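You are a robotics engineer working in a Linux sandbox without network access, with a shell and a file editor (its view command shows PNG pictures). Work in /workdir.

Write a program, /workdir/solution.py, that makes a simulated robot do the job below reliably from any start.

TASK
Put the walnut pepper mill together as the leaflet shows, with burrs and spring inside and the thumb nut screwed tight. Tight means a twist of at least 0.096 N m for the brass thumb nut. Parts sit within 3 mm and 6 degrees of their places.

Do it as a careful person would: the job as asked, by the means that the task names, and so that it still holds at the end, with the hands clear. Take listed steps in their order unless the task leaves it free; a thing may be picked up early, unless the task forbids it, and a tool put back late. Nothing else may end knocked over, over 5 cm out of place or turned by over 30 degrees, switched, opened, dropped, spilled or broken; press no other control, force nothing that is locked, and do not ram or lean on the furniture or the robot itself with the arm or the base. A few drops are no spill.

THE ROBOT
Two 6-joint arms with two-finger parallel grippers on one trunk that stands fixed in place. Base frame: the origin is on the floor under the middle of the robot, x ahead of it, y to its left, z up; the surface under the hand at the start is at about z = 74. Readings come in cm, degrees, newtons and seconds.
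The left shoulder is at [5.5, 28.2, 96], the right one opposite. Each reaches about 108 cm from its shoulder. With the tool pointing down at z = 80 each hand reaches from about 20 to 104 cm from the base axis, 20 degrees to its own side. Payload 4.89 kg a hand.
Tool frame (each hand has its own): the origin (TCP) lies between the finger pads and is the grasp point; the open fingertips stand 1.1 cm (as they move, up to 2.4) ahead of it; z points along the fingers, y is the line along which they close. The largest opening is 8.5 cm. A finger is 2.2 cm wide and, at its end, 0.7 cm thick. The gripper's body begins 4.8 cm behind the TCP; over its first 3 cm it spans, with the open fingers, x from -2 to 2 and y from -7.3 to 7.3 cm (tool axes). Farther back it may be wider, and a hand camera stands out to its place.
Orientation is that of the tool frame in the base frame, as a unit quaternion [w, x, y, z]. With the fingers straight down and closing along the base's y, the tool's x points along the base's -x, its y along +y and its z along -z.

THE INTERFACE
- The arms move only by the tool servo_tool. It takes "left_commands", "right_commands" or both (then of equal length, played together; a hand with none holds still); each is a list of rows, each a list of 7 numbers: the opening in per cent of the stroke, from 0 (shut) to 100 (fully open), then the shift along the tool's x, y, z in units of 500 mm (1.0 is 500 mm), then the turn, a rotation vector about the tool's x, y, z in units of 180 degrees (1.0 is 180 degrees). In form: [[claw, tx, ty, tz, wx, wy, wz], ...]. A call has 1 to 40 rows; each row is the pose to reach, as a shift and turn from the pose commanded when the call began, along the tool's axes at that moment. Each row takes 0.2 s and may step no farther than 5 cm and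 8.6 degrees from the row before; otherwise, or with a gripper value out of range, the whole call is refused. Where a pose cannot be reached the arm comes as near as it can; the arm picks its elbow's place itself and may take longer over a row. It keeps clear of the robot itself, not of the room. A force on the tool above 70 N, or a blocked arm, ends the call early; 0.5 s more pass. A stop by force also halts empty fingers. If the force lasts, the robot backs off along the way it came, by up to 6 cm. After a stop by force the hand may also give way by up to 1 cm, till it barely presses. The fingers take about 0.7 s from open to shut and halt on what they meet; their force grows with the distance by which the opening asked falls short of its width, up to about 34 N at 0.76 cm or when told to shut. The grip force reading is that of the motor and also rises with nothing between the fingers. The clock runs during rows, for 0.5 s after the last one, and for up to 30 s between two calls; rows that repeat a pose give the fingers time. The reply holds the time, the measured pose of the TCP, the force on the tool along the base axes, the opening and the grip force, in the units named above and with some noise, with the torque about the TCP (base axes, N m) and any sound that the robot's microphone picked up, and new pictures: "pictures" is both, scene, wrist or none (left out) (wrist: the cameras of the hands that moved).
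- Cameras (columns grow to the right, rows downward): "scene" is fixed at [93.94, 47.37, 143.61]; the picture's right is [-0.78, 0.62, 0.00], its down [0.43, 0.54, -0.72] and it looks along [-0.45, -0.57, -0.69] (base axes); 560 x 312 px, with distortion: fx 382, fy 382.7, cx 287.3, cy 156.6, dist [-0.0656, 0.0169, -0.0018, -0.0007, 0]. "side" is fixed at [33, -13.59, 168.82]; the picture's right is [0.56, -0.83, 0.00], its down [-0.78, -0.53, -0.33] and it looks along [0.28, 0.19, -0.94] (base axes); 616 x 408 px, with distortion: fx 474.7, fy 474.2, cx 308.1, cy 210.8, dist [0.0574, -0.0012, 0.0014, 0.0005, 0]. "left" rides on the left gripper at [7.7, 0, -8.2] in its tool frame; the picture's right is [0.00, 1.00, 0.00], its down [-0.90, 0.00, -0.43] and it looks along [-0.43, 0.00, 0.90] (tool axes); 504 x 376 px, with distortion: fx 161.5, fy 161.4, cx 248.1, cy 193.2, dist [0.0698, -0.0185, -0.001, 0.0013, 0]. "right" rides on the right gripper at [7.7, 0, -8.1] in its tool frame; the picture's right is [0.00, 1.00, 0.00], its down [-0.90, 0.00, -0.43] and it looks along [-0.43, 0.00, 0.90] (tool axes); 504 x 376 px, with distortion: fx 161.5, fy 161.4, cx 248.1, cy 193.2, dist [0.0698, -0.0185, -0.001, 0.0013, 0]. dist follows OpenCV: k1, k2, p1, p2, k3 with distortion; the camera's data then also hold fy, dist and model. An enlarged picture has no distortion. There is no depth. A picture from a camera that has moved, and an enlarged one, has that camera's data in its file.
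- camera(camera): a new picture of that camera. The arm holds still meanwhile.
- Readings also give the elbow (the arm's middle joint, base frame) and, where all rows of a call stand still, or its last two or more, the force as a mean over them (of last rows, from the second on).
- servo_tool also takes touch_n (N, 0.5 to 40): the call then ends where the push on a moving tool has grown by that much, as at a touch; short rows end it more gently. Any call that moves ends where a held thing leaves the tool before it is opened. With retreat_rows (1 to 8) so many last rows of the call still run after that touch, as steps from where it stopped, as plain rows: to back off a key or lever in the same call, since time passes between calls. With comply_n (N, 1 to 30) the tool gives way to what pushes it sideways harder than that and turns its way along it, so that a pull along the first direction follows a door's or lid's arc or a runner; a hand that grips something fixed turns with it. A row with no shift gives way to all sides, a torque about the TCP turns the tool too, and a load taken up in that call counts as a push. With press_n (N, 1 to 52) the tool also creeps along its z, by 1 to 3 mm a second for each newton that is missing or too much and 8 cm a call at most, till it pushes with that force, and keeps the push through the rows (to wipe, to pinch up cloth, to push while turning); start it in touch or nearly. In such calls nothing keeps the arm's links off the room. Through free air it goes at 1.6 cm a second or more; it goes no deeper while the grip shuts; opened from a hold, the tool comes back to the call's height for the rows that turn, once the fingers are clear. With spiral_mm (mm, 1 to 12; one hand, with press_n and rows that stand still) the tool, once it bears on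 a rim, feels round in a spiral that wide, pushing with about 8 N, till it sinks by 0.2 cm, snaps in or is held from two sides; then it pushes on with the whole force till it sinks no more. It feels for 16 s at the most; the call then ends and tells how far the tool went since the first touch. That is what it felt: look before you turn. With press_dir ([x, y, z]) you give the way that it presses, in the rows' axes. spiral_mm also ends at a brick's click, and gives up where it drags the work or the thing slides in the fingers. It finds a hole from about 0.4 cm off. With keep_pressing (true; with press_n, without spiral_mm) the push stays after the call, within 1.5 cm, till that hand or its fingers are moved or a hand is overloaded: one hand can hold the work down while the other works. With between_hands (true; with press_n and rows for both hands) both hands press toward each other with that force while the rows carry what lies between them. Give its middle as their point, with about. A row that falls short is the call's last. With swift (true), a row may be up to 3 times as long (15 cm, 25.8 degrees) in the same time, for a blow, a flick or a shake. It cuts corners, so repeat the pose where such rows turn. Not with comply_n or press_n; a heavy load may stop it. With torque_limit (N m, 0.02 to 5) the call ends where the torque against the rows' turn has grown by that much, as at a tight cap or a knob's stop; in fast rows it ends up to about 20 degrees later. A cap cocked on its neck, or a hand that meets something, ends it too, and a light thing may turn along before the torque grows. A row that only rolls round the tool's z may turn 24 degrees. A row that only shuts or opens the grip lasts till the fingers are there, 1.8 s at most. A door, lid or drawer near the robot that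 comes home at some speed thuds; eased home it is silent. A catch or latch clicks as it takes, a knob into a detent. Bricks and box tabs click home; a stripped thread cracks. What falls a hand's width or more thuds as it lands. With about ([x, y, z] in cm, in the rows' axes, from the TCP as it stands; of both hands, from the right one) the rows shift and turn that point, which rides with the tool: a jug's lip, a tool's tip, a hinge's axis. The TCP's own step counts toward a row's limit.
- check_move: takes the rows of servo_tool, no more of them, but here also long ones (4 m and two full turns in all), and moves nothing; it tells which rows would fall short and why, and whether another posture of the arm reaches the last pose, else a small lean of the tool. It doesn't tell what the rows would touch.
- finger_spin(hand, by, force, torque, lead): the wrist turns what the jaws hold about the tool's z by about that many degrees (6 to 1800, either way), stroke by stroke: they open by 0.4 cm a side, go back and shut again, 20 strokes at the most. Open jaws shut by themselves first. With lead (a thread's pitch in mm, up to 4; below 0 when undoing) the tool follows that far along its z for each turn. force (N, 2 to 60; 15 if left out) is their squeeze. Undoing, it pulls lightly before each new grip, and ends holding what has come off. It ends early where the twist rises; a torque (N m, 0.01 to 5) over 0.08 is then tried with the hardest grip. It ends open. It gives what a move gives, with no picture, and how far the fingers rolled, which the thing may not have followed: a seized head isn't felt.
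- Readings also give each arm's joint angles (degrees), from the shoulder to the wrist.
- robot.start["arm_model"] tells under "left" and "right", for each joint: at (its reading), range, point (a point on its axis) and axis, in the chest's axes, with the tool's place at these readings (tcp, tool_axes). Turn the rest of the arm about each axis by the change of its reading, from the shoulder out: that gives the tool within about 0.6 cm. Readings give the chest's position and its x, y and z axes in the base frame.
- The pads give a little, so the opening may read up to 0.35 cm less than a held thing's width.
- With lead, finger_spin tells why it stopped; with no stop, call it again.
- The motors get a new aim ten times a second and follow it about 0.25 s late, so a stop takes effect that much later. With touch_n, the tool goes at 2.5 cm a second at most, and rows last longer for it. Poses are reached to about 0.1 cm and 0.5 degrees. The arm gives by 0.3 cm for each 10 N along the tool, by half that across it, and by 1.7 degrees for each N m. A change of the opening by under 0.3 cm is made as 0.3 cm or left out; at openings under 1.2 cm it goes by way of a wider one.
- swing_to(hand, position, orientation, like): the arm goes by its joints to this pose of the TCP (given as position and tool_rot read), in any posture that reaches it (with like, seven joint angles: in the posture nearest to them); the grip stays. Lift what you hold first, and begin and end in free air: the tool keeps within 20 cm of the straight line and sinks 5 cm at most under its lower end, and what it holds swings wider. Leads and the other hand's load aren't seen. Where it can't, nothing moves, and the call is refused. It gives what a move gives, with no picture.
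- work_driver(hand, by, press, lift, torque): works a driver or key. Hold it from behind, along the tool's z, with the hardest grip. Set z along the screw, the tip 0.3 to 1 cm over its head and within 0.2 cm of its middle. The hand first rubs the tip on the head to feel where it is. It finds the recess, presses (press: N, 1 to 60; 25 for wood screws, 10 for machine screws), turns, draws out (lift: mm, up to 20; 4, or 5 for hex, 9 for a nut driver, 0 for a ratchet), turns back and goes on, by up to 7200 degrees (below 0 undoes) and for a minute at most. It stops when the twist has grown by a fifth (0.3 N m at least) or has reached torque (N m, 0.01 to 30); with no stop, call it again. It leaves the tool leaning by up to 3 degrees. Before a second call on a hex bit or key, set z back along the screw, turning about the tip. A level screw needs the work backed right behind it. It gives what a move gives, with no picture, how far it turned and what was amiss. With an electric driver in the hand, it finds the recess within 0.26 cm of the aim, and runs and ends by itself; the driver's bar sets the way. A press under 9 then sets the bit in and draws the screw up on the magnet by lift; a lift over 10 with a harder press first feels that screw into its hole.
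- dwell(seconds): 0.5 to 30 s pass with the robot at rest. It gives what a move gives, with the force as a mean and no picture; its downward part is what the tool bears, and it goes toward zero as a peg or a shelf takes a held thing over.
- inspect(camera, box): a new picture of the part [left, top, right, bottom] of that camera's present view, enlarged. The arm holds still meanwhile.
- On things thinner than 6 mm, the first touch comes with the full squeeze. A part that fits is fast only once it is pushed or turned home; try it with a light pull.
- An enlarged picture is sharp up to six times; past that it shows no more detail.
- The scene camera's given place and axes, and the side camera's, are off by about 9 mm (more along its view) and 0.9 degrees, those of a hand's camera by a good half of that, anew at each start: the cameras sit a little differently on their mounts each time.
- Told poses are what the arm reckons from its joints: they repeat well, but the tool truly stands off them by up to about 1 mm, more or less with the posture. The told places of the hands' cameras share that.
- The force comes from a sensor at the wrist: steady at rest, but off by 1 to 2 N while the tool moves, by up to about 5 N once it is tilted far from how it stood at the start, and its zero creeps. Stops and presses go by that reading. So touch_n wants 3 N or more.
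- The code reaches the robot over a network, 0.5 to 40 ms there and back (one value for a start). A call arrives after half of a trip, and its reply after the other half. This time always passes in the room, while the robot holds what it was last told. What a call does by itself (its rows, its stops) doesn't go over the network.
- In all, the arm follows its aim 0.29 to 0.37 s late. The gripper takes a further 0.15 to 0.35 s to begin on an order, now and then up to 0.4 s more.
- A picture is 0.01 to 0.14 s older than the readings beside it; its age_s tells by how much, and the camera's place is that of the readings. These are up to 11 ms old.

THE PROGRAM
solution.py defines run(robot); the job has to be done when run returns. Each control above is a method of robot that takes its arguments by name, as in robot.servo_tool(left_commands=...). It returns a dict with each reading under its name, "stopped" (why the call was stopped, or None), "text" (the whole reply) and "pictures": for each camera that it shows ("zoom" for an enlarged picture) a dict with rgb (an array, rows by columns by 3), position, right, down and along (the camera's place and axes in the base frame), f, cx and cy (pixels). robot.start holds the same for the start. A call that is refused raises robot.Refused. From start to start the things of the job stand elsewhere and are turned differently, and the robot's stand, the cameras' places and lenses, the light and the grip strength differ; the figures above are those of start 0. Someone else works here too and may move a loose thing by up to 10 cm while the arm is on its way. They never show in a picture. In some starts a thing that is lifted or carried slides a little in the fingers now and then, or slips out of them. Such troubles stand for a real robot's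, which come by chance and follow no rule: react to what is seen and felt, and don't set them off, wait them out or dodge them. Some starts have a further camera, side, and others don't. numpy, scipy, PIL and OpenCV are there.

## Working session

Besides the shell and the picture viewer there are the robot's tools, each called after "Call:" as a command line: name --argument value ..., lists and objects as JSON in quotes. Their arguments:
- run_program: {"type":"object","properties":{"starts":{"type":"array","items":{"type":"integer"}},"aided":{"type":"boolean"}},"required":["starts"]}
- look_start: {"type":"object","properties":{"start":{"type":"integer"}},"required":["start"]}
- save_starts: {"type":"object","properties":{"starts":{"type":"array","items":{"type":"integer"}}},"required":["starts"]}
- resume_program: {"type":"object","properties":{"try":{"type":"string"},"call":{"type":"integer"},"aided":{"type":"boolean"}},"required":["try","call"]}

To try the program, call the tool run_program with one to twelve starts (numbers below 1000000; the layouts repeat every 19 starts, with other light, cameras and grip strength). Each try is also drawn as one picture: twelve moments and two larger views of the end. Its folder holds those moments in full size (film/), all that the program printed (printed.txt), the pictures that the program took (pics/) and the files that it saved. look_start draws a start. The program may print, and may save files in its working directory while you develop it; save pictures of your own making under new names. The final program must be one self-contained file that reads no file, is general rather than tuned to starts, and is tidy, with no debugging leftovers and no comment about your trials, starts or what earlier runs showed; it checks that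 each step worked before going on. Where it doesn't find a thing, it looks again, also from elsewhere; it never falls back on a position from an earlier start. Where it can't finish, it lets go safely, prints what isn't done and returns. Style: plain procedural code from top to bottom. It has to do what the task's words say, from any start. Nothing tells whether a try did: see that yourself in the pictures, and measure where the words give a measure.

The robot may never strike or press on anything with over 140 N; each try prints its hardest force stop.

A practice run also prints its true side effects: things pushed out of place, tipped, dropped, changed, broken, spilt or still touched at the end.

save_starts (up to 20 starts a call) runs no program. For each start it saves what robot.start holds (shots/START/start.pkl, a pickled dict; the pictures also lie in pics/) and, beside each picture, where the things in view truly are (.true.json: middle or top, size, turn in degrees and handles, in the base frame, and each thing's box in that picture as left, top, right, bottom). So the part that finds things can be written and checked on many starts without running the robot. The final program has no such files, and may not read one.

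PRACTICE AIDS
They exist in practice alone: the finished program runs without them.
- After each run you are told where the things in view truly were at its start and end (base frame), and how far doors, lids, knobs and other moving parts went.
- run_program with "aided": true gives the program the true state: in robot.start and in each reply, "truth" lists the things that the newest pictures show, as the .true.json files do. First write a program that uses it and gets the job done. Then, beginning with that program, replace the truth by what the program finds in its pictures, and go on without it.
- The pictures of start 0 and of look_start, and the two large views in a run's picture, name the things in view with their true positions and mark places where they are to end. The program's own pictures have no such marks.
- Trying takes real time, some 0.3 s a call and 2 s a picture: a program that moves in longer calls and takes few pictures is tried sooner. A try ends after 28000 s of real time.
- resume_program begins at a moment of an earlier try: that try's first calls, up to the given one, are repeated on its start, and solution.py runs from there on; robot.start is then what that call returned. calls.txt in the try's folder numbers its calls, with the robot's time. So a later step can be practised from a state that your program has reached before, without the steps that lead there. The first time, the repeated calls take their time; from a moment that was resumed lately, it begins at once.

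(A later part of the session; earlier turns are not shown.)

```bash
cd /workdir/dev; cat p7_work.py
```

```text
# ---------------------------------------------------------------- taking and mounting

def check_load(cell, hand):
    arm = cell["arms"][hand]
    if not width_fits(*arm["load"], arm["width"]):
        raise Trouble("the %s is not in the fingers as it should be" % arm["load"][0])


def measure_part(cell, name, views):
    """Measure a loose part in a far view, or in that and a close one, which has the last word on how it lies."""
    model, expected, close = MODELS[name], cell["parts"][name], len(views) > 1
    reach, favour = (0.5, 0.15) if close else (2.0, 0.5)
    pose = fit_resting(cell, name, views, place(expected, model["middle"]), reach, expected, favour)
    if np.divide(*support([(model, views[-1])], pose, 2.5)) < max(0.45 - 0.05 * mistakes_at(cell, name, expected), 0.3):
        raise mistake(cell, name, "is not where it was seen")
    if angle(pose[:3, 2], UP) < 5:
        pose = stood_up(pose, place(pose, model["middle"]))
    if name == "ring":
        pose = ring_way_up(cell, views if close else [], pose, expected)
    cell["parts"][name] = at_rest(cell, name, pose)


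def nearest_twin(cell, name, pose, other):
    """Of the turns about its bore that make no odds to a grip, the one that brings a part nearest to another pose."""
    with_crank = name == "crank" or name == "mill" and "crank" in cell["done"]
    period = 360 if with_crank else 90 if name in KEYED and pose[2, 2] > 0.7 else 2
    return max(spins(pose, range(0, 360, period)), key=lambda twin: twin[:3, 0] @ other[:3, 0])


def grasp(cell, name, plan, hands):
    """Close a hand on a part; plan chooses hand, grip and opening.  Gives the hand, or None if no plan holds."""
    views = []
    for close in (False, True):
        chosen = plan(cell, name, hands)
        if chosen is None:
            return None
        hand, held, opening = chosen
        hands, arm, before = [hand], cell["arms"][hand], cell["parts"][name]
        park(cell, OTHER[hand])
        tool = before @ inverse(held)
        travel(cell, hand, back_off(tool, 3.5) if close else lifted(tool, safe_height(cell, hand, tool)), opening)
        if not on_shaft(cell, name):
            views.append(look(cell, hand, place(before, MODELS[name]["skin"]), 0.6 if close else 1.5))
            measure_part(cell, name, views)
    part = cell["parts"][name]
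    twin = nearest_twin(cell, name, part, before)
    if angle(before[:3, 2], twin[:3, 2]) > 20 or angle(before[:3, 0], twin[:3, 0]) > 50:
        return None
    tool = twin @ inverse(held)
    held = inverse(tool) @ part
    move(cell, hand, back_off(tool, 2.5), 1.0)
    if move(cell, hand, tool, 0.5, touch_n=6) and np.linalg.norm(arm["pose"][:3, 3] - tool[:3, 3]) > 0.3:
        raise Trouble("the fingers met something on their way to the %s" % name)
    set_jaws(cell, hand, 0)
    if not width_fits(name, held, arm["width"]):
        set_jaws(cell, hand, opening)
        raise lose(cell, name, before[:3, 3])
    arm["load"] = name, held
    del cell["parts"][name]
    return hand


def take(cell, name, plan, hands=HANDS):
    hand = grasp(cell, name, plan, hands)
    if hand:
        move(cell, hand, shifted(cell["arms"][hand]["aim"], 2.5 * UP), 0.8)
        check_load(cell, hand)
        if not askew(cell["arms"][hand]["load"][1]):
            find_in_hand(cell, hand)
    return hand


def let_go(cell, hand, pose):
    """Open the fingers and lift the hand; the load is then taken to lie at that pose."""
    arm = cell["arms"][hand]
    name, held = arm["load"]
    arm["load"], arm["screwing"], cell["parts"][name] = None, False, pose
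    set_jaws(cell, hand, max(arm["width"], grip_width(name, held)) + 1.2)
    rise(cell, hand)


def set_down(cell, hand):
    """Put the load down on a free spot of the board, and look for it again if it is left to fall over."""
    name, held = cell["arms"][hand]["load"]
    park(cell, OTHER[hand])
    part = plan_set_down(cell, hand)
    tool = part @ inverse(held)
    travel(cell, hand, shifted(tool, 1.5 * UP))
    move(cell, hand, shifted(tool, -0.05 * UP), 0.1, touch_n=3.5)
    let_go(cell, hand, part)
    tilt = angle(part[:3, 2], UP)
    if tilt < 12:
        cell["parts"][name] = at_rest(cell, name, stood_up(part, part[:3, 3]))
    elif all(abs(tilt - rest) > 12 for rest in (*TOPPLED.get(name, ()), 180)):
        cell["missing"][name] = part[:3, 3]
        survey(cell)


def shift(cell, name):
    """Move a part to a handier place or nearer to upright.

    Where no hand can get at it, it is first looked for again; if it is still there, what is in the way is moved.
    """
    parts = cell["parts"]
    near = sorted(parts.keys() - cell["missing"].keys(), key=lambda n: np.linalg.norm((parts[n] - parts[name])[:2, 3]))
    for count, other in itertools.product((1, 3), near[:4] if mistakes_at(cell, name, parts[name]) else [name]):
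        rest = {each: pose for each, pose in parts.items() if each == name or each not in [other, *near[:count]]}
        if plan_shift(dict(cell, parts=rest), name) and plan_shift(cell, other):
            hand = take(cell, other, plan_shift)
            if hand:
                set_down(cell, hand)
            return
    raise mistake(cell, name, "lies where no hand can get at it")


def steer(cell, hand, goal):
    """Bring the tool to a pose as closely as the arm can, correcting by its readings."""
    arm = cell["arms"][hand]
    move(cell, hand, goal, 1.0)
    for _ in range(3):
        miss = goal[:3, 3] - arm["pose"][:3, 3]
        if np.hypot(*miss[:2]) < 0.05:
            break
        aim = shifted(arm["aim"], miss * [1, 1, 0])
        servo(cell, hand, [shifted(aim, 0.3 * UP), aim, aim])


def sight_seat(cell, hand):
    """Hover by the shaft and measure it and the load; gives the foot's pose, turned as the load is to go on."""
    name, held = cell["arms"][hand]["load"]
    mill, choices = cell["parts"]["mill"], {}
    for spin, worth in seat_ratings(cell, hand, name, held, range(0, 360, 90 if name in KEYED else 15)).items():
        tool = spins(mill, [spin])[0] @ inverse(held)
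        if name == "crank" and "nut" in cell["parts"]:
            to_nut = place(inverse(mill), cell["parts"]["nut"][:3, 3])
            worth -= max(level(spin) @ to_nut, 0) * 100 / np.linalg.norm(to_nut) ** 3
        choices[spin] = worth, lifted(tool, safe_height(cell, hand, tool))
    if not choices:
        raise Trouble("the %s can't be brought to its seat with this grip" % name)
    spin, views = views_of_mill(cell, hand, choices, 0.4, place(mill, MODELS["foot"]["skin"]))
    check_load(cell, hand)
    fit_mill(cell, views)
    find_in_hand(cell, hand)
    held = cell["arms"][hand]["load"][1]
    if name == "nut" and (np.hypot(*held[:2, 3]) > 0.5 or angle(held[:3, 2], -UP) > 8):
        raise Trouble("the nut has slid too far in the fingers to be turned")
    return spins(cell["parts"]["mill"], [spin])[0]


def lowest_release(cell, hand, tool):
    """How far down the shaft the hand can bring its load before it would touch the mill."""
    arm = cell["arms"][hand]
    name, points = arm["load"][0], place(cell["parts"]["mill"], MODELS["mill"]["edges"][:, :3])
    for height in SEAT[name] + np.arange(0, 1.6, 0.05):
        above = [shifted(tool, (height + more) * UP) for more in (0, 1, 3, 6)]
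        if all(posture(arm, pose, 4) and clearance(cell, gripper_boxes(pose, arm["width"]),
                                                    (points, np.ones(len(points)))) > 0.1 for pose in above):
            return height
    raise Trouble("the %s can't be brought down to its seat with this grip" % name)


def sweep(cell, hand, pose, axis, by):
    """Turn the load about the shaft to either side of a pose, as far as the arm can, and back to it."""
    angles = by * np.r_[np.linspace(0, -1, 6), np.linspace(-1, 1, 11), np.linspace(1, 0, 6), 0]
    poses = [turned(pose, spin * UP, axis) for spin in angles]
    things = obstacles(cell, hand, ["mill"])
    servo(cell, hand, [pose for pose in poses if room_at(cell, hand, pose, 2.0, things, leeway=4) > 0.1] or [pose])


def lower(cell, hand, line, height, step):
    """Feel the way down till the load is at that height over the foot's underside; gives the height reached."""
    arm = cell["arms"][hand]
    if height < arm["aim"][2, 3] - line[2, 3]:
        move(cell, hand, shifted(line, height * UP), step, touch_n=4)
    return arm["pose"][2, 3] - line[2, 3]


def bites(cell, hand):
    """Give the nut a first turn under a light push; tells whether it then holds against a light pull."""
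    arm = cell["arms"][hand]
    axis = (arm["aim"] @ arm["load"][1])[:3, 3]
    *turning, end = [turned(arm["aim"], -spin * UP, axis) for spin in np.linspace(0, FIRST_TURN, 9)]
    servo(cell, hand, [shifted(pose, -0.1 * UP) for pose in turning + [end] * 3])
    pushed = arm["pose"][2, 3]
    move(cell, hand, shifted(end, 0.3 * UP), 0.1)
    fast = arm["pose"][2, 3] < pushed + 0.17
    move(cell, hand, end)
    return fast


def thread(cell, hand, seat, hops):
    """Lower the load down the shaft by touch; tells whether it got to its seat, or the nut onto its thread.

    Where it catches, it is lifted a little and tried close by.  A square hole is turned to and fro on the shaft's
    shoulder till it drops on, and then once more through its play, which leaves the shaft true to it.
    """
    arm = cell["arms"][hand]
    name, held = arm["load"]
    tool = seat @ inverse(held)
    goal = SEAT[name] - 0.3 if name == "nut" else lowest_release(cell, hand, tool)
    travel(cell, hand, lifted(tool, safe_height(cell, hand, tool)))
    steer(cell, hand, shifted(tool, (SHAFT_TOP + 0.4) * UP))
    centred = shifted(arm["aim"], (tool[2, 3] - arm["aim"][2, 3]) * UP)
    for count, hop in enumerate(hops):
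        line = shifted(centred, turn([0, 0, heading_of(tool[:3, 0])]) @ hop)
        if count:
            move(cell, hand, shifted(arm["aim"], 0.4 * UP), 0.2)
            move(cell, hand, shifted(line, (arm["aim"][2, 3] - line[2, 3]) * UP))
        reached = lower(cell, hand, line, max(goal, SHOULDER - 0.6), 0.1)
        if name in KEYED and abs(reached - SHOULDER) < 0.4:
            sweep(cell, hand, shifted(line, (reached - 0.15) * UP), seat[:3, 3], KEY_PLAY * (1 + count % 3))
            reached = lower(cell, hand, line, SHOULDER - 0.6, 0.1)
        if reached < SHOULDER - 0.4:
            if name in KEYED:
                sweep(cell, hand, arm["aim"], seat[:3, 3], KEY_PLAY)
            if lower(cell, hand, line, goal + 1.2, 0.5) < goal + 1.4:
                lower(cell, hand, line, goal, 0.1)
        check_load(cell, hand)
        if bites(cell, hand) if name == "nut" else arm["pose"][2, 3] - line[2, 3] < goal + 0.22 + 0.03 * count:
            return True
    return False


def bring_to_seat(cell, hand):
    """Thread the load on the shaft, measuring anew and searching wider where it won't go; gives its pose."""
    name = cell["arms"][hand]["load"][0]
    for radius, first in ((0.12, 0), (0.25, 0), (0.18, 45)):
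        seat = sight_seat(cell, hand)
        if thread(cell, hand, seat, [np.zeros(3)] + [radius * level(first + way) for way in (0, 180, 90, 270)]):
            if name in KEYED:
                cell["parts"]["mill"] = seat
            return seat @ frame(SEAT[name] * UP)
    raise Trouble("the %s catches on the shaft" % name)


def seated(cell, hand, name):
    """Look for a part on the shaft; tells whether it is down on its seat."""
    cell["parts"].pop(name, None)
    height = find_on_shaft(cell, hand, name)
    if height is None:
        cell["missing"].setdefault(name, cell["parts"]["mill"][:3, 3] + [5, 0, 0])
        return False
    cell["missing"].pop(name, None)
    return height < dict(spring=0.7, crank=0.6).get(name, 0.27)


def count_in(cell, name):
    """From now on a seated part is a piece of the mill."""
    part, mill = cell["parts"].pop(name), cell["parts"]["mill"]
    if name == "crank":
        cell["parts"]["mill"] = frame(mill[:3, 3], turn([0, 0, heading_of(part[:3, 0])]))
    cell["done"].append(name)
    MODELS["mill"] = mill_model(cell["done"])
    print("the %s is on" % name)


def confirm(cell, hand, name):
    if not seated(cell, hand, name):
        raise Trouble("the %s is not on its seat" % name)
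    count_in(cell, name)


# ---------------------------------------------------------------- the nut

def steady_mill(cell, hand):
    """Slide the open fingers round the foot and shut them."""
    arm, (_, tool) = cell["arms"][hand], max(holds(cell, hand), key=lambda hold: hold[0], default=(0, None))
    if tool is None:
        raise Trouble("there is no room to steady the mill")
    park(cell, OTHER[hand])
    travel(cell, hand, stand_off(tool, 8), STROKE)
    arm["steadies"] = True
    if move(cell, hand, tool, 0.5, touch_n=6) and np.linalg.norm(arm["pose"][:3, 3] - tool[:3, 3]) > 0.3:
        raise lose(cell, "mill", cell["parts"]["mill"][:3, 3])
    set_jaws(cell, hand, WIDTH["mill"] + 0.6)
    set_jaws(cell, hand, 0)
    if abs(arm["width"] - WIDTH["mill"]) > 0.45:
        raise lose(cell, "mill", cell["parts"]["mill"][:3, 3])


def leave_mill(cell, hand):
    arm = cell["arms"][hand]
    set_jaws(cell, hand, STROKE)
    move(cell, hand, stand_off(arm["aim"], 8), 1.0)
    arm["steadies"] = False


def centre_on_nut(cell, hand, seat):
    """Open the fingers, roll the wrist back to the middle of its range and set the hand true to the nut."""
    arm = cell["arms"][hand]
    set_jaws(cell, hand, WIDTH["nut"] + 1.0)
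    servo(cell, hand, spins(shifted(arm["aim"], 0.2 * UP), np.linspace(0, arm["roll"], 2 + int(abs(arm["roll"]) / 8))))
    arm["load"] = "nut", upright_grip("nut", heading_of(arm["aim"][:3, 0]), 0, 0.1)
    move(cell, hand, seat @ inverse(arm["load"][1]))


def spin_nut(cell, hand, by, seat):
    """Turn the nut stroke by stroke; tells whether the twist rose."""
    arm = cell["arms"][hand]
    reply = control(cell, "finger_spin", hand=hand, by=by, force=20, torque=1.9 * TIGHT, lead=PITCH_MM * np.sign(by))
    arm["aim"] = arm["pose"]
    notice_slips(cell)
    centre_on_nut(cell, hand, seat)
    return "twist" in (reply["stopped"] or "")


def twist_felt(cell, hand, readings):
    return np.mean([control(cell, "dwell", seconds=0.5)[hand + "_wrist_torque"][2] for _ in range(readings)])


def prove_twist(cell, hand):
    """Turn the nut on in small steps with the hardest grip; gives the twist that it has stood."""
    arm = cell["arms"][hand]
    at_ease, twists = twist_felt(cell, hand, 6), [0.0]
    set_jaws(cell, hand, 0)
    check_load(cell, hand)
    while len(twists) < 28 and twists[-1] < 1.9 * TIGHT:
        servo(cell, hand, spins(arm["aim"], (1.5, 1.5)))
        twists.append(twist_felt(cell, hand, 3) - at_ease)
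    set_jaws(cell, hand, WIDTH["nut"] + 1.0)
    return max(twists)


def screw_down(cell, hand):
    """Run the nut down its thread and tighten it; a nut that binds early is backed off and started again."""
    arm, bindings = cell["arms"][hand], 0
    nut, seat = (arm["pose"] @ arm["load"][1])[:3, 3], place(cell["parts"]["mill"], SEAT["nut"] * UP)
    to_go, seat = nut[2] - seat[2], frame(seat + (nut - seat) * [0.5, 0.5, 0])
    centre_on_nut(cell, hand, seat)
    for count in range(11):
        bound = spin_nut(cell, hand, 600, seat)
        to_go -= 0 if bound else 600 / 360 * PITCH_MM / 10
        if bound and to_go > 0.4 and count < 4:
            spin_nut(cell, hand, -180, seat)
        elif bound or to_go < -0.25:
            twist, bindings = prove_twist(cell, hand), bindings + bound
            print("the nut stands a twist of %.2f N m" % twist)
            if twist > 1.4 * TIGHT or bindings == 3:
                return
    raise Trouble("the nut does not come tight")


def fasten(cell):
    """One hand steadies the foot while the other puts the nut on and screws it tight."""
    hands = [hand for hand in HANDS if any(holds(cell, OTHER[hand]))]
    if not hands:
        return shift(cell, "mill")
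    if on_shaft(cell, "nut"):
        steady_mill(cell, OTHER[hands[0]])
        hand = grasp(cell, "nut", plan_mount, hands[:1])
        if hand is None:
            raise Trouble("no hand can get at the nut")
    else:
        if plan_mount(cell, "nut", hands) is None:
            return shift(cell, "nut")
        hand = take(cell, "nut", plan_mount, hands)
        if hand is None:
            return
        steady_mill(cell, OTHER[hand])
        bring_to_seat(cell, hand)
    cell["arms"][hand]["screwing"] = True
    screw_down(cell, hand)
    let_go(cell, hand, cell["parts"]["mill"] @ frame(SEAT["nut"] * UP))
    park(cell, hand)
    leave_mill(cell, OTHER[hand])
    park(cell, OTHER[hand])
    confirm(cell, hand, "nut")
```

```bash
cd /workdir/runs; ls | tail -15; d=$(ls -d 034*204* | head -1); echo $d; ls $d; cat $d/printed.txt; grep -n "finger_spin" $d/calls.txt | cut -c1-260
```

```text
031_start83
032_start83
033_start83
034_start200
034_start201
034_start202
034_start203
034_start204
034_start205
034_start206
034_start207
034_start208
034_start209
034_start210
034_start211
034_start204
calls.txt
film
film.png
pics
printed.txt
solution.py
the cone is on
the ring is on
the spring is on
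the barrel is on
the disc is on
the head is on
the crank is on
the nut stands a twist of 0.13 N m
the nut stands a twist of 0.13 N m
the nut stands a twist of 0.15 N m
the nut is on
the mill is put together
284:284 653.0 s finger_spin
288:288 698.5 s finger_spin
292:292 744.6 s finger_spin
296:296 776.9 s finger_spin
416:416 943.9 s finger_spin
536:536 1112.1 s finger_spin
```

```bash
cd /workdir/dev; cat p0_head.py; cat mkres.py; cat rn.py
```

```text
"""Put the walnut pepper mill together.

Lengths are in cm, angles in degrees, poses are 4 x 4 matrices.  A part's own
frame has its origin in the middle of its underside and z along its bore.
"""
import itertools

import cv2
import numpy as np
from scipy.spatial.distance import cdist
from scipy.spatial.transform import Rotation

UP = np.array([0.0, 0.0, 1.0])
FINGERS_DOWN = np.diag([1.0, -1.0, -1.0])
HANDS = ("left", "right")
OTHER = dict(left="right", right="left")


class Trouble(Exception):
    """A step that could not be done."""


# ---------------------------------------------------------------- poses

def turn(vector):
    return cv2.Rodrigues(np.radians(np.asarray(vector, float)))[0]


def turn_vector(rot):
    return np.degrees(Rotation.from_matrix(rot).as_rotvec())


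def frame(position=(0, 0, 0), rot=np.eye(3)):
    pose = np.eye(4)
    pose[:3, :3] = rot
    pose[:3, 3] = position
    return pose


def inverse(pose):
    return frame(-pose[:3, :3].T @ pose[:3, 3], pose[:3, :3].T)


def place(pose, points):
    return np.asarray(points, float) @ pose[:3, :3].T + pose[:3, 3]


def shifted(pose, by):
    return frame(by) @ pose


def turned(pose, vector, pivot):
    return frame(pivot, turn(vector)) @ frame(-np.asarray(pivot, float)) @ pose


def unit(v):
    v = np.asarray(v, float)
    return v / np.maximum(np.linalg.norm(v, axis=-1, keepdims=True), 1e-9)


def angle(a, b):
    return np.degrees(np.arccos(np.clip(unit(a) @ unit(b), -1, 1)))


def wrap(value, period=360.0):
    return (value + period / 2) % period - period / 2


def level(heading):
    return np.array([np.cos(np.radians(heading)), np.sin(np.radians(heading)), 0.0])


def heading_of(v):
    return np.degrees(np.arctan2(v[1], v[0]))


def lattice(reach, step):
    axes = [np.arange(-int(r / step), int(r / step) + 1) * step for r in reach]
    return np.stack(np.meshgrid(*axes, indexing="ij"), -1).reshape(-1, 3)


def swing(a, b):
    """The shortest rotation that takes direction a to direction b."""
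    axis = np.cross(unit(a), unit(b))
    if np.linalg.norm(axis) < 1e-6:
        axis = np.cross(a, [0.6, 0.8, 0.01])
    return turn(unit(axis) * angle(a, b))


def stood_up(pose, pivot):
    return turned(pose, turn_vector(swing(pose[:3, 2], UP)), pivot)


def tool_rot(heading, lean=0.0):
    """Fingers down, the camera's side toward heading, leaning so that the camera rises."""
    return turn([0, 0, heading]) @ turn([0, -lean, 0]) @ FINGERS_DOWN


import sys,glob,base64,zlib,subprocess
ck=glob.glob(f'/workdir/runs/{sys.argv[1]}*/ck_{sys.argv[2]}*.pkl')[0]
import pickle
cell,tr=pickle.load(open(ck,'rb')); cell.pop('reply',None)
open('ck_embed.py','w').write("import base64,zlib\ndef resumed(robot):\n    cell,t=pickle.loads(zlib.decompress(base64.b64decode(%r)))\n    D['truth']=t; D['calls']=%s; cell['robot']=robot; note(robot.start); MODELS['mill']=mill_model(cell['done']); return cell\n"%(base64.b64encode(zlib.compress(pickle.dumps((cell,tr)))),ck.split('_')[-1][:-4]))
subprocess.run('./mk.sh p[0-9]_*.py dbg.py ck_embed.py '+sys.argv[3],shell=True); print(ck)
def run(robot):
    cell=resumed(robot)
    try:
        for name in ORDER:
            if name not in cell['done']: put_on(cell,name)
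    except Trouble as t: print(t)
    withdraw(cell); print('done',cell['done'])
```

```bash
cd /workdir/dev; cat p8_main.py; cat dbg.py; cat r6.py; sed -n 278,305p ../runs/034_start204/calls.txt; sed -n 410,425p ../runs/034_start204/calls.txt; tail -20 ../runs/034_start204/calls.txt
```

```text
# ---------------------------------------------------------------- the job

def free_hands(cell):
    """Lift both hands clear; a hand lets go of a nut that is on its thread."""
    for hand, arm in cell["arms"].items():
        if arm["screwing"]:
            cell["missing"]["nut"] = arm["pose"][:3, 3]
            let_go(cell, hand, arm["pose"] @ arm["load"][1])
        if not arm["load"] and not arm["steadies"] and arm["opening"] < 1.5:
            set_jaws(cell, hand, arm["width"] + 1.5)
        if not arm["steadies"]:
            rise(cell, hand)
    for hand, arm in cell["arms"].items():
        if arm["steadies"]:
            park(cell, OTHER[hand])
            leave_mill(cell, hand)
            rise(cell, hand)


def recover(cell, name, mishaps):
    """After a mishap: free the hands, find out where things are, and put down what is still held."""
    free_hands(cell)
    if cell["missing"].get(name) is not None and "mill" not in cell["missing"]:
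        empty = [hand for hand, arm in cell["arms"].items() if not arm["load"]]
        hand = empty[(mishaps + (cell["parts"]["mill"][1, 3] > 0)) % len(empty)]
        park(cell, OTHER[hand])
        if seated(cell, hand, name) and name != "nut":
            return count_in(cell, name)
    if cell["missing"] or not on_shaft(cell, name):
        survey(cell)
    for hand, arm in cell["arms"].items():
        if arm["load"] and "mill" not in cell["missing"]:
            set_down(cell, hand)


def stands_well(cell):
    """Whether the mill stands flat, clear of the board's edge, and where both hands can work on it."""
    mill = cell["parts"]["mill"]
    if angle(mill[:3, 2], UP) > 4 or on_board(cell, mill[:3, 3], -2) != on_board(cell, mill[:3, 3], 2.5):
        return False
    cell["crank_headings"] = crank_headings(cell)
    if cell["done"]:
        return bool(cell["crank_headings"])
    above = frame(place(mill, (SHAFT_TOP + 9) * UP), tool_rot(180))
    return len(cell["crank_headings"]) >= 3 and all(posture(arm, above) for arm in cell["arms"].values())


def advance(cell, name):
    """Take the next step with a part."""
    for needed in ("mill", name):
        if needed in cell["missing"]:
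            raise Trouble("the %s has not been found" % needed)
    if not stands_well(cell):
        shift(cell, "mill")
    elif name == "nut":
        fasten(cell)
    elif plan_mount(cell, name) is None:
        shift(cell, name)
    else:
        hand = take(cell, name, plan_mount)
        if hand:
            let_go(cell, hand, bring_to_seat(cell, hand))
            confirm(cell, hand, name)


def put_on(cell, name):
    mishaps, troubled = 0, False
    for _ in range(30):
        try:
            if troubled:
                recover(cell, name, mishaps)
            else:
                advance(cell, name)
            troubled = False
        except Trouble as trouble:
            print(trouble)
            mishaps, troubled = mishaps + 1, True
        if name in cell["done"]:
            return
    raise Trouble("the %s could not be put on" % name)


def withdraw(cell):
    """Put down whatever is still held, on a free spot or else right below, and take both hands out of the way."""
    for step, hand in itertools.product(("free", "set down", "lower", "park"), HANDS):
        arm = cell["arms"][hand]
        try:
            if step == "free":
                free_hands(cell)
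            elif step == "park":
                park(cell, hand)
            elif arm["load"] and step == "set down":
                set_down(cell, hand)
            elif arm["load"]:
                move(cell, hand, shifted(arm["aim"], (TABLE + 2 - arm["aim"][2, 3]) * UP), 0.5, touch_n=4)
                let_go(cell, hand, arm["pose"] @ arm["load"][1])
        except Trouble as trouble:
            print(trouble)


def run(robot):
    cell = dict(robot=robot, arms={hand: make_arm(robot.start, hand) for hand in HANDS}, parts={}, done=[],
                missing=dict.fromkeys(("mill", *ORDER)), mistakes=[], ring_flips=0, crank_headings=[])
    MODELS["mill"] = mill_model([])
    try:
        find_board(cell)
        survey(cell)
        for name in ORDER:
            put_on(cell, name)
    except Trouble as trouble:
        print(trouble)
    if "board" in cell:
        withdraw(cell)
    undone = [name for name in ORDER if name not in cell["done"]]
    print("not done: " + ", ".join(undone) if undone else "the mill is put together")
# ---- development tail
import pickle, time, traceback
np.set_printoptions(precision=2, suppress=True, linewidth=160)
NAMES={'mill foot':'foot','white cone burr':'cone','grey ring burr':'ring','steel spring':'spring','walnut barrel':'barrel','brass bearing disc':'disc','walnut mill head':'head','brass crank':'crank','brass thumb nut':'nut','grey plastic board':'board'}
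D=dict(truth={},n=0,t=0,log=open('log.txt','w'))
import builtins
def log(*a): builtins.print('%.1f'%D['t'],*a,file=D['log'],flush=True)
def note(r):
    for t in r.get('truth',[]) or []:
        if t['name'] in NAMES: D['truth'][NAMES[t['name']]]=t
    D['t']=r.get('time',D['t'])
_control=control
def control(cell,name,**a):
    if D['t']>3000: raise SystemError('time cap')
    r=_control(cell,name,**a); note(r); D['calls']=D.get('calls',0)+1
    if name=='inspect': D['pic']=r['pictures']['zoom']
    else:
        h=D['h']=a.get('hand') or ('left' if 'left_commands' in a else 'right' if 'right_commands' in a else D['h'])
        log('#%d'%D['calls'],name,h,len(a.get(h+'_commands',[])),{k:v for k,v in a.items() if 'commands' not in k},cell['arms'][h]['pose'][:3,3],'F',r[h+'_ft_force'],'T',r[h+'_wrist_torque'],'w',r[h+'_grip_width'],'j7',r[h+'_joint angles'][6],r['stopped'] or '',
            ' | '.join(l for l in r['text'].split('\n') if not l.startswith(('left_','right_','time:','chest')) and 'joints allow' not in l))
    return r
_snap=snap
def snap(cell,hand,box):
    v=_snap(cell,hand,box); D['n']+=1; v['id']=D['n']; p=D['pic']; a=cell['arms'][hand]
    if not D.get('nosave'): pickle.dump(dict(jpg=cv2.imencode('.png',p['rgb'])[1],pose=v['pose'],f=v['f'],c=v['centre'],blocks=v['blocks'],hand=hand,tool=a['pose'],lens=a['lens'],width=a['width'],load=a['load'],parts=dict(cell.get('parts',{})),done=list(cell.get('done',[])),board=cell.get('board'),truth=dict(D['truth'])),open('v%03d.pkl'%D['n'],'wb'))
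    log('#%d'%D['calls'],'view',D['n'],hand,np.round(box))
    return v
_settle=settle
def settle(pairs,*a,**k):
    pose,q=_settle(pairs,*a,**k)
    if not D.get('quiet'):
        nm=[n for n,m in MODELS.items() if m is pairs[0][0]]
        log('   fit',nm,[v.get('id') for _,v in pairs],'%.2f'%q,pose[:3,3],'z',pose[:3,2],'yaw %.1f'%heading_of(pose[:3,0]))
        D.setdefault('fits',[]).append((nm[0] if nm and nm[0]!='mill' else pairs[0][0]['solids'],[(v.get('id'),v['pose']) for _,v in pairs],pose,q)); pickle.dump(D['fits'],open('fits.pkl','wb'))
    return pose,q
def truth_pose(t):
    p=np.array(t['centre'],float); p[2]=t['foot_top_z'][0]
    if t['name']=='brass crank': p-=2.4*level(t['yaw'])
    return frame(p,turn([0,0,t['yaw']]))
def true_survey(cell):
    b=D['truth']['board']; cell['board']=frame(b['centre'][:2]+[b['foot_top_z'][1]],turn([0,0,b['yaw']+90]))
    cell['parts']={n:truth_pose(t) for n,t in D['truth'].items() if n!='board'}
def checkpoint(cell,tag):
    pickle.dump(({k:v for k,v in cell.items() if k not in('robot','reply')},D['truth']),open('ck_%s_%d.pkl'%(tag,D['calls']),'wb')); log('checkpoint',tag,D['calls'])
def tr(*names): return ' '.join('%s %s %s tilt %s yaw %s;'%(n,D['truth'][n]['centre'],D['truth'][n]['foot_top_z'],D['truth'][n]['tilt'],D['truth'][n]['yaw']) for n in names)
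def save_view(v,name,**more):
    pickle.dump(dict(jpg=cv2.imencode('.png',np.uint8(np.clip(v['rgb']+.5,0,255)))[1],pose=v['pose'],f=v['f'],c=v['centre'],blocks=v['blocks'],truth=dict(D['truth']),**more),open(name+'.pkl','wb'))
_print=print
def print(*a):
    log('PRINT',*a)
    if not (str(a[0]).startswith('the ') and str(a[0]).endswith(' is on')): _print('%.0f #%d'%(D['t'],D['calls']),*a)
_advance=advance
def advance(cell,name):
    checkpoint(cell,name); return _advance(cell,name)
_overview=overview
def overview(cell,hand,middle):
    D['nosave']=1
    try: v=_overview(cell,hand,middle)
    finally: D['nosave']=0
    save_view(v,'mos_%d'%D['calls'],board=cell['board'],covered=np.packbits(v['rgb'].sum(2)>0),arms=cell['arms']); return v
_guesses=guesses
def guesses(*a):
    D['quiet']=1; g=_guesses(*a); D['quiet']=0
    log('guesses',' '.join('%s %.0f %s t%.0f;'%(n,w,np.round(place(p,MODELS[n]['middle']),1),angle(p[:3,2],UP)) for w,n,p,v in g)); return g
_fit_resting=fit_resting
def fit_resting(cell,name,views,*a):
    q=D.get('quiet'); D['quiet']=1; p=_fit_resting(cell,name,views,*a); D['quiet']=q
    if not q:
        s=np.divide(*support([(MODELS[name],v) for v in views],p))
        log('   rest',name,[v['id'] for v in views],'%.2f'%s,p[:3,3],'z',p[:3,2],'yaw %.1f'%heading_of(p[:3,0]))
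        D.setdefault('fits',[]).append((name if name!='mill' else MODELS[name]['solids'],[(v.get('id'),v['pose']) for v in views],p,s))
    return p
def wrapped(fn):
    def f(cell,*a):
        r=fn(cell,*a); log('==',fn.__name__,[x for x in a if isinstance(x,(str,float))],'->',r if np.ndim(r)==0 else ''); return r
    return f
for _n in ('find_on_shaft','lowest_release','shift','calibrate','prove_twist','spin_nut','stands_well','thread','lower','bites'): globals()[_n]=wrapped(globals()[_n])
_teeth=teeth_showing
def teeth_showing(*a):
    r=_teeth(*a); log('teeth',r); return r
278 604.5 s servo_tool
279 606.1 s servo_tool
280 607.1 s servo_tool
281 608.8 s servo_tool
282 610.8 s servo_tool
283 611.8 s servo_tool
284 653.0 s finger_spin
285 654.2 s servo_tool
286 656.6 s servo_tool
287 657.7 s servo_tool
288 698.5 s finger_spin
289 699.7 s servo_tool
290 702.2 s servo_tool
291 703.2 s servo_tool
292 744.6 s finger_spin
293 745.9 s servo_tool
294 748.3 s servo_tool
295 749.3 s servo_tool
296 776.9 s finger_spin
297 778.1 s servo_tool
298 781.6 s servo_tool
299 782.6 s servo_tool
300 783.6 s dwell
301 784.6 s dwell
302 785.6 s dwell
303 786.7 s dwell
304 787.7 s dwell
305 788.7 s dwell
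410 896.4 s dwell
411 897.4 s servo_tool
412 898.5 s dwell
413 899.5 s dwell
414 900.5 s dwell
415 902.1 s servo_tool
416 943.9 s finger_spin
417 945.1 s servo_tool
418 946.4 s servo_tool
419 947.4 s servo_tool
420 948.4 s dwell
421 949.4 s dwell
422 950.4 s dwell
423 951.4 s dwell
424 952.5 s dwell
425 953.5 s dwell
649 1229.2 s dwell
650 1230.3 s dwell
651 1231.3 s servo_tool
652 1232.3 s dwell
653 1233.3 s dwell
654 1234.3 s dwell
655 1236.0 s servo_tool
656 1237.6 s servo_tool
657 1238.8 s servo_tool
658 1242.7 s servo_tool
659 1244.5 s servo_tool
660 1247.2 s servo_tool
661 1250.0 s servo_tool
662 1254.1 s servo_tool
663 1255.9 s servo_tool
664 1259.6 s servo_tool
665 1259.6 s inspect
666 1261.3 s servo_tool
667 1261.3 s inspect
668 1267.5 s servo_tool
```

```bash
cd /workdir/dev; ls; grep -n "^def " p[1-6]_*.py | cut -c1-140; grep -n "TIGHT\|PITCH_MM\|FIRST_TURN" p*.py | head; sed -n 1,110p p1_*.py
```

```text
ba.py
bak27
bak29
bak34
cals.pkl
ck.py
ck_embed.py
d1.txt
d2.txt
d3.txt
dbg.py
dry.py
dv.py
e1.py
e2.py
e3.py
e4.py
e5.py
e50.py
e51.py
e52.py
e53.py
ed1.py
ed2.py
ed3.py
ed4.py
ed5.py
fcals.pkl
fitshape.py
inhand.pkl
lg.sh
lib0.py
log.txt
meas.py
mk.sh
mkres.py
nuts.pkl
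o1.txt
o2.txt
old1
old2
os1.pkl
os2.pkl
os3.pkl
os4.pkl
p0_head.py
p1_models.py
p2_fit.py
p3_arm.py
p4.bak
p4_look.py
p5_survey.py
p6_handle.py
p7_work.py
p8_main.py
prof.out
r1.py
r2.py
r3.py
r4.py
r5.py
r6.py
rn.py
rp.py
rx.py
rz.py
sf.py
sheet.py
t1.py
t10.py
t11.py
t12.py
t13.py
t14.py
t15.py
t16.py
t17.py
t18.py
t19.py
t2.py
t20.py
t21.py
t22.py
t23.py
t24.py
t25.py
t26.py
t27.py
t28.py
t29.py
t3.py
t30.py
t31.py
t32.py
t33.py
t34.py
t35.py
t36.py
t37.py
t38.py
t39.py
t4.py
t40.py
t41.py
t42.py
t43.py
t44.py
t45.py
t46.py
t47.py
t48.py
t5.py
t50.py
t51.py
t52.py
t53.py
t54.py
t54_0.pkl
t54_1.pkl
t55.py
t56.py
t57.py
t58.py
t59.py
t6.py
t60.py
t61.py
t7.py
t8.py
t9.py
t_cal.py
t_fin.py
t_fin2.py
x1.py
x2.py
p1_models.py:3:def oblong(x, y, corners=(0.0, 0.0)):
p1_models.py:18:def body(profile, section=CIRCLE, at=(0, 0, 0), twist=0.0):
p1_models.py:30:def within(shape, points, margin):
p1_models.py:41:def solid_at(model, points, margin=0.025):
p1_models.py:49:def body_edges(shape, hollow, spacing):
p1_models.py:70:def bounds(points):
p1_models.py:75:def make_model(solids, spacing=0.2, around=()):
p1_models.py:89:def raised(solids, height):
p1_models.py:140:def mill_model(done):
p1_models.py:144:def askew(held):
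p1_models.py:149:def grip_width(name, held):
p1_models.py:155:def width_fits(name, held, width):
p2_fit.py:3:def make_view(rgb, pose, f, cx, cy, blocks=()):
p2_fit.py:13:def project(view, points):
p2_fit.py:19:def ray(view, pixels):
p2_fit.py:24:def sample(image, pixels):
p2_fit.py:28:def blocked(view, points):
p2_fit.py:39:def outline(model, pose, view):
p2_fit.py:57:def nearest_edges(view, pixels, normals, spread):
p2_fit.py:76:def refine(pairs, pose, loose, spreads=(6, 4, 3, 2, 2, 1.5, 1.5)):
p2_fit.py:105:def support(pairs, pose, spread=1.5):
p2_fit.py:116:def edge_field(view, blur):
p2_fit.py:135:def scan(pairs, pose, shifts, step, count=120):
p2_fit.py:157:def settle(pairs, poses, shifts, step, loose, keep=4):
p3_arm.py:10:def camera_of(picture):
p3_arm.py:15:def tool_of(reply, hand):
p3_arm.py:20:def make_arm(start, hand):
p3_arm.py:34:def posture(arm, tool, leeway=0):
p3_arm.py:56:def fingertip(width):
p3_arm.py:60:def gripper_boxes(tool, width):
p3_arm.py:73:def link_boxes(joints):
p3_arm.py:81:def points_on(boxes):
p3_arm.py:86:def load_boxes(arm, tool):
p3_arm.py:93:def on_board(cell, points, margin=0.0):
p3_arm.py:98:def ground(cell, points, margin=0.0):
p3_arm.py:102:def at_rest(cell, name, pose):
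p3_arm.py:108:def board_rim(cell, depth):
p3_arm.py:114:def obstacles(cell, hand, without=(), other_arm=True):
p3_arm.py:126:def clearance(cell, boxes, things):
p3_arm.py:144:def room_at(cell, hand, tool, width, things, loaded=False, leeway=0):
p3_arm.py:156:def control(cell, name, **arguments):
p3_arm.py:168:def lose(cell, name, last_seen, why="is not where it should be"):
p3_arm.py:174:def notice_slips(cell):
p3_arm.py:181:def servo(cell, hand, poses, opening=None, **options):
p3_arm.py:204:def glide(start, goal, step=3.5, detour=0.0):
p3_arm.py:219:def move(cell, hand, goal, step=3.5, opening=None, **options):
p3_arm.py:225:def set_jaws(cell, hand, opening):
p3_arm.py:229:def lifted(pose, height):
p3_arm.py:233:def safe_height(cell, hand, tool):
p3_arm.py:241:def rise(cell, hand):
p3_arm.py:248:def eased(arm, tool, share):
p3_arm.py:255:def travel(cell, hand, goal, opening=None):
p3_arm.py:285:def park(cell, hand):
p4_look.py:3:def snap(cell, hand, box):
p4_look.py:16:def look(cell, hand, points, margin=0.6):
p4_look.py:30:def seen_from(view, base):
p4_look.py:36:def calibrate(cell, hand):
p4_look.py:50:def spins(pose, angles):
p4_look.py:54:def find_in_hand(cell, hand):
p4_look.py:72:def on_shaft(cell, name):
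p4_look.py:79:def stands_by_mill(cell, hand, tool, spread):
p4_look.py:98:def views_of_mill(cell, hand, choices, spread, points):
p4_look.py:112:def fit_mill(cell, views):
p4_look.py:128:def fit_on_shaft(cell, name, views):
p4_look.py:150:def find_on_shaft(cell, hand, name):
p5_survey.py:10:def find_board(cell):
p5_survey.py:29:def overview(cell, hand, middle):
p5_survey.py:54:def tidy_overview(cell, view, covered):
p5_survey.py:64:def busyness(cell, view, radius):
p5_survey.py:73:def ways_to_lie(cell, name, spot, step):
p5_survey.py:91:def slid_to(eye, points, heights):
p5_survey.py:96:def colour_match(name, view, pose):
p5_survey.py:111:def likely_places(cell, name, view, busy):
p5_survey.py:138:def looseness(cell, name, pose):
p5_survey.py:146:def fit_resting(cell, name, views, middle, reach, expected=None, favour=0.0):
p5_survey.py:172:def guesses(cell, view, names):
p5_survey.py:189:def covered_by(view, name, pose):
p5_survey.py:194:def sort_out(found):
p5_survey.py:205:def mistakes_at(cell, name, pose):
p5_survey.py:211:def mistake(cell, name, why):
p5_survey.py:216:def survey(cell):
p5_survey.py:241:def teeth_showing(views, pose):
p5_survey.py:257:def ring_way_up(cell, views, pose, expected):
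p6_handle.py:3:def grip_on(name, rot, centre, limits, aside=0.0):
p6_handle.py:19:def upright_grip(name, spin, lean, extra=0.0, at=(0, 0, 0)):
p6_handle.py:24:def back_off(tool, distance):
p6_handle.py:29:def strain(arm, tool):
p6_handle.py:36:def rate(cell, hand, tool, width, things, loaded=False, way_in=19):
p6_handle.py:46:def pick_ratings(cell, hand, name, grips):
p6_handle.py:59:def seat_ratings(cell, hand, name, held, turns):
p6_handle.py:73:def plan_mount(cell, name, hands=HANDS):
p6_handle.py:88:def shifting_grips(cell, name):
p6_handle.py:113:def makeshift_grips(cell, name):
p6_handle.py:125:def ways_down(name, held):
p6_handle.py:136:def plan_shift(cell, name, hands=HANDS):
p6_handle.py:146:def free_spots(cell, name, near):
p6_handle.py:160:def plan_set_down(cell, hand):
p6_handle.py:178:def stand_off(tool, distance):
p6_handle.py:182:def holds(cell, hand):
p6_handle.py:203:def crank_headings(cell):
p1_models.py:137:PITCH_MM, FIRST_TURN, TIGHT = 0.8, 60, 0.096
p6_handle.py:62:    rated, sweeps = {}, (-KEY_PLAY, KEY_PLAY) if name in KEYED else (-FIRST_TURN,) if name == "nut" else ()
p7_work.py:182:    *turning, end = [turned(arm["aim"], -spin * UP, axis) for spin in np.linspace(0, FIRST_TURN, 9)]
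p7_work.py:300:    reply = control(cell, "finger_spin", hand=hand, by=by, force=20, torque=1.9 * TIGHT, lead=PITCH_MM * np.sign(by))
p7_work.py:317:    while len(twists) < 28 and twists[-1] < 1.9 * TIGHT:
p7_work.py:332:        to_go -= 0 if bound else 600 / 360 * PITCH_MM / 10
p7_work.py:338:            if twist > 1.4 * TIGHT or bindings == 3:
# ---------------------------------------------------------------- shapes

def oblong(x, y, corners=(0.0, 0.0)):
    """A rectangle with these half sides as (angles, radii); corners rounds its two ends in y."""
    points = []
    for k, (sx, sy) in enumerate(((1, 1), (-1, 1), (-1, -1), (1, -1))):
        r = corners[k // 2]
        arc = (k + np.linspace(0, 1, 6 if r else 1)) * np.pi / 2
        points += list(np.c_[sx * (x - r) + r * np.cos(arc), sy * (y - r) + r * np.sin(arc)])
    x, y = np.transpose(points)
    return np.arctan2(y, x) % (2 * np.pi), np.hypot(x, y)


CIRCLE = np.arange(48) * np.pi / 24, np.ones(48)
SQUARE = oblong(1, 1)


def body(profile, section=CIRCLE, at=(0, 0, 0), twist=0.0):
    """A section scaled along z by a profile of (radius, height) pairs."""
    angles, radii = section
    corners = np.c_[radii * np.cos(angles), radii * np.sin(angles)]
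    sides = np.roll(corners, -1, 0) - corners
    outward = unit(sides[:, ::-1] * [1, -1])
    fine = np.radians(np.arange(720) / 2)
    k = (np.searchsorted(angles, fine, "right") - 1) % len(angles)
    reach = (corners[k] * outward[k]).sum(1) / (outward[k] * np.c_[np.cos(fine), np.sin(fine)]).sum(1)
    return dict(profile=np.array(profile, float), section=section, reach=reach, at=np.array(at, float), twist=twist)


def within(shape, points, margin):
    p = points - shape["at"]
    radius, height = shape["profile"].T
    limit = np.interp(p[..., 2], height, radius)
    if shape["section"] is not CIRCLE:
        bearing = np.degrees(np.arctan2(p[..., 1], p[..., 0])) - shape["twist"] * p[..., 2]
        limit = limit * shape["reach"][np.int32(bearing * 2 + 1440.5) % 720]
    return (np.hypot(p[..., 0], p[..., 1]) < limit + margin) & \
        (p[..., 2] > height[0] - margin) & (p[..., 2] < height[-1] + margin)


def solid_at(model, points, margin=0.025):
    inside = np.zeros(points.shape[:-1], bool)
    for outer, bore in model["solids"]:
        here = within(outer, points, -margin)
        inside |= here if bore is None else here & ~within(bore, points, margin)
    return inside


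def body_edges(shape, hollow, spacing):
    """Rows of (point, tangent, the two faces' normals, length, sharp) along a body's mesh edges."""
    angles, radii = shape["section"]
    rings = np.array([np.c_[r * radii * np.cos(angles + np.radians(shape["twist"] * z)),
                            r * radii * np.sin(angles + np.radians(shape["twist"] * z)), np.full(len(radii), z)]
                      for r, z in shape["profile"]]) + shape["at"]
    ahead = np.roll(rings, -1, 1)
    faces = unit(np.cross(ahead[1:] - rings[:-1], rings[1:] - ahead[:-1])) * (-1 if hollow else 1)
    cap = np.tile(UP, (1, len(radii), 1))
    capped = np.concatenate([-cap, faces, cap])
    rows = []
    for a, b, n1, n2, limit in ((rings, ahead, capped[:-1], capped[1:], 0.85),
                                (rings[:-1], rings[1:], faces, np.roll(faces, 1, 1), 0.3)):
        for p, q, u, v in zip(*(x.reshape(-1, 3) for x in (a, b, n1, n2))):
            length = np.linalg.norm(q - p)
            count = int(length / spacing) + 1
            rows += [np.r_[p + (q - p) * (k + 0.5) / count, unit(q - p), u, v, length / count, u @ v < limit]
                     for k in range(count)]
    return np.array(rows)


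def bounds(points):
    low, high = points.min(0), points.max(0)
    return (low + high) / 2, (high - low) / 2


def make_model(solids, spacing=0.2, around=()):
    """Solids are (outer, bore) pairs of bodies; those around them hide edges but show none."""
    pieces = [np.concatenate([body_edges(shape, k == 1, spacing) for k, shape in enumerate(pair) if shape is not None])
              for pair in solids]
    edges = np.concatenate(pieces)
    points = edges[:, :3]
    middle, half = bounds(points)
    model = dict(solids=[*solids, *around], edges=edges, middle=middle, half=half, size=2 * np.linalg.norm(half),
                 boxes=[bounds(piece[:, :3]) for piece in pieces],
                 skin=points[np.unique(np.round(points / 0.5), axis=0, return_index=True)[1]])
    filling = middle + lattice(half, max(0.15, model["size"] / 40))
    return dict(model, core=filling[solid_at(model, filling, 0)])


def raised(solids, height):
    return [tuple(shape and dict(shape, at=shape["at"] + height * UP) for shape in pair) for pair in solids]


SHOULDER, SHAFT_TOP, KNOB = 13.82, 14.8, (4.9, 0, 0)
FLUTES = np.arange(60) * np.pi / 30, 1 + 0.075 * np.cos(np.arange(60) * np.pi / 3)
SOLIDS = {
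    "foot": [(body([(2.72, 0), (2.8, 0.08), (2.8, 1.32), (2.72, 1.4)]), None),
             (body([(2.1, 1.4), (2.1, 2.4)]), body([(1.67, 1.4), (1.67, 2.3), (1.76, 2.4)])),
             (body([(0.242, 1.4), (0.242, SHOULDER)], SQUARE), None),
             (body([(0.246, SHOULDER), (0.246, 14.64), (0.158, SHAFT_TOP)]), None)],
    "cone": [(body([(0.94, 0), (0.93, 0.3), (0.92, 0.6), (0.9, 0.85), (0.82, 1.1), (0.74, 1.35), (0.658, 1.6)],
                   FLUTES, twist=-14.3), body([(0.295, 0), (0.295, 1.6)], SQUARE))],
    "ring": [(body([(1.52, 0), (1.6, 0.08), (1.6, 1.73), (1.54, 1.8)]),
              body([(1.2, 0), (1.09, 0.12), (1.09, 1.62), (1.28, 1.8)]))],
    "spring": [(body([(0.625, 0.05), (0.625, 2.35)]), body([(0.525, 0.05), (0.525, 2.35)]))],
    "barrel": [(body([(2.79, 0), (2.8, 1.12), (2.63, 1.53), (2.68, 2.1), (2.18, 5.17), (2.43, 7.38), (2.59, 8.0),
                      (2.59, 8.8)]),
                body([(2.26, 0), (2.2, 0.1), (2.2, 1.05), (1.7, 1.06), (1.7, 8.7), (1.79, 8.8)]))],
    "disc": [(body([(1.55, 0), (1.64, 0.08), (1.64, 0.6)]), body([(0.57, 0), (0.425, 0.15), (0.425, 0.6)])),
             (body([(2.44, 0.6), (2.5, 0.66), (2.5, 0.89), (2.45, 0.95)]), body([(0.425, 0.6), (0.425, 0.95)]))],
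    "head": [(body([(2.4, 0), (2.64, 0.5), (2.61, 1.66), (2.17, 2.34), (2.03, 2.5)]),
```

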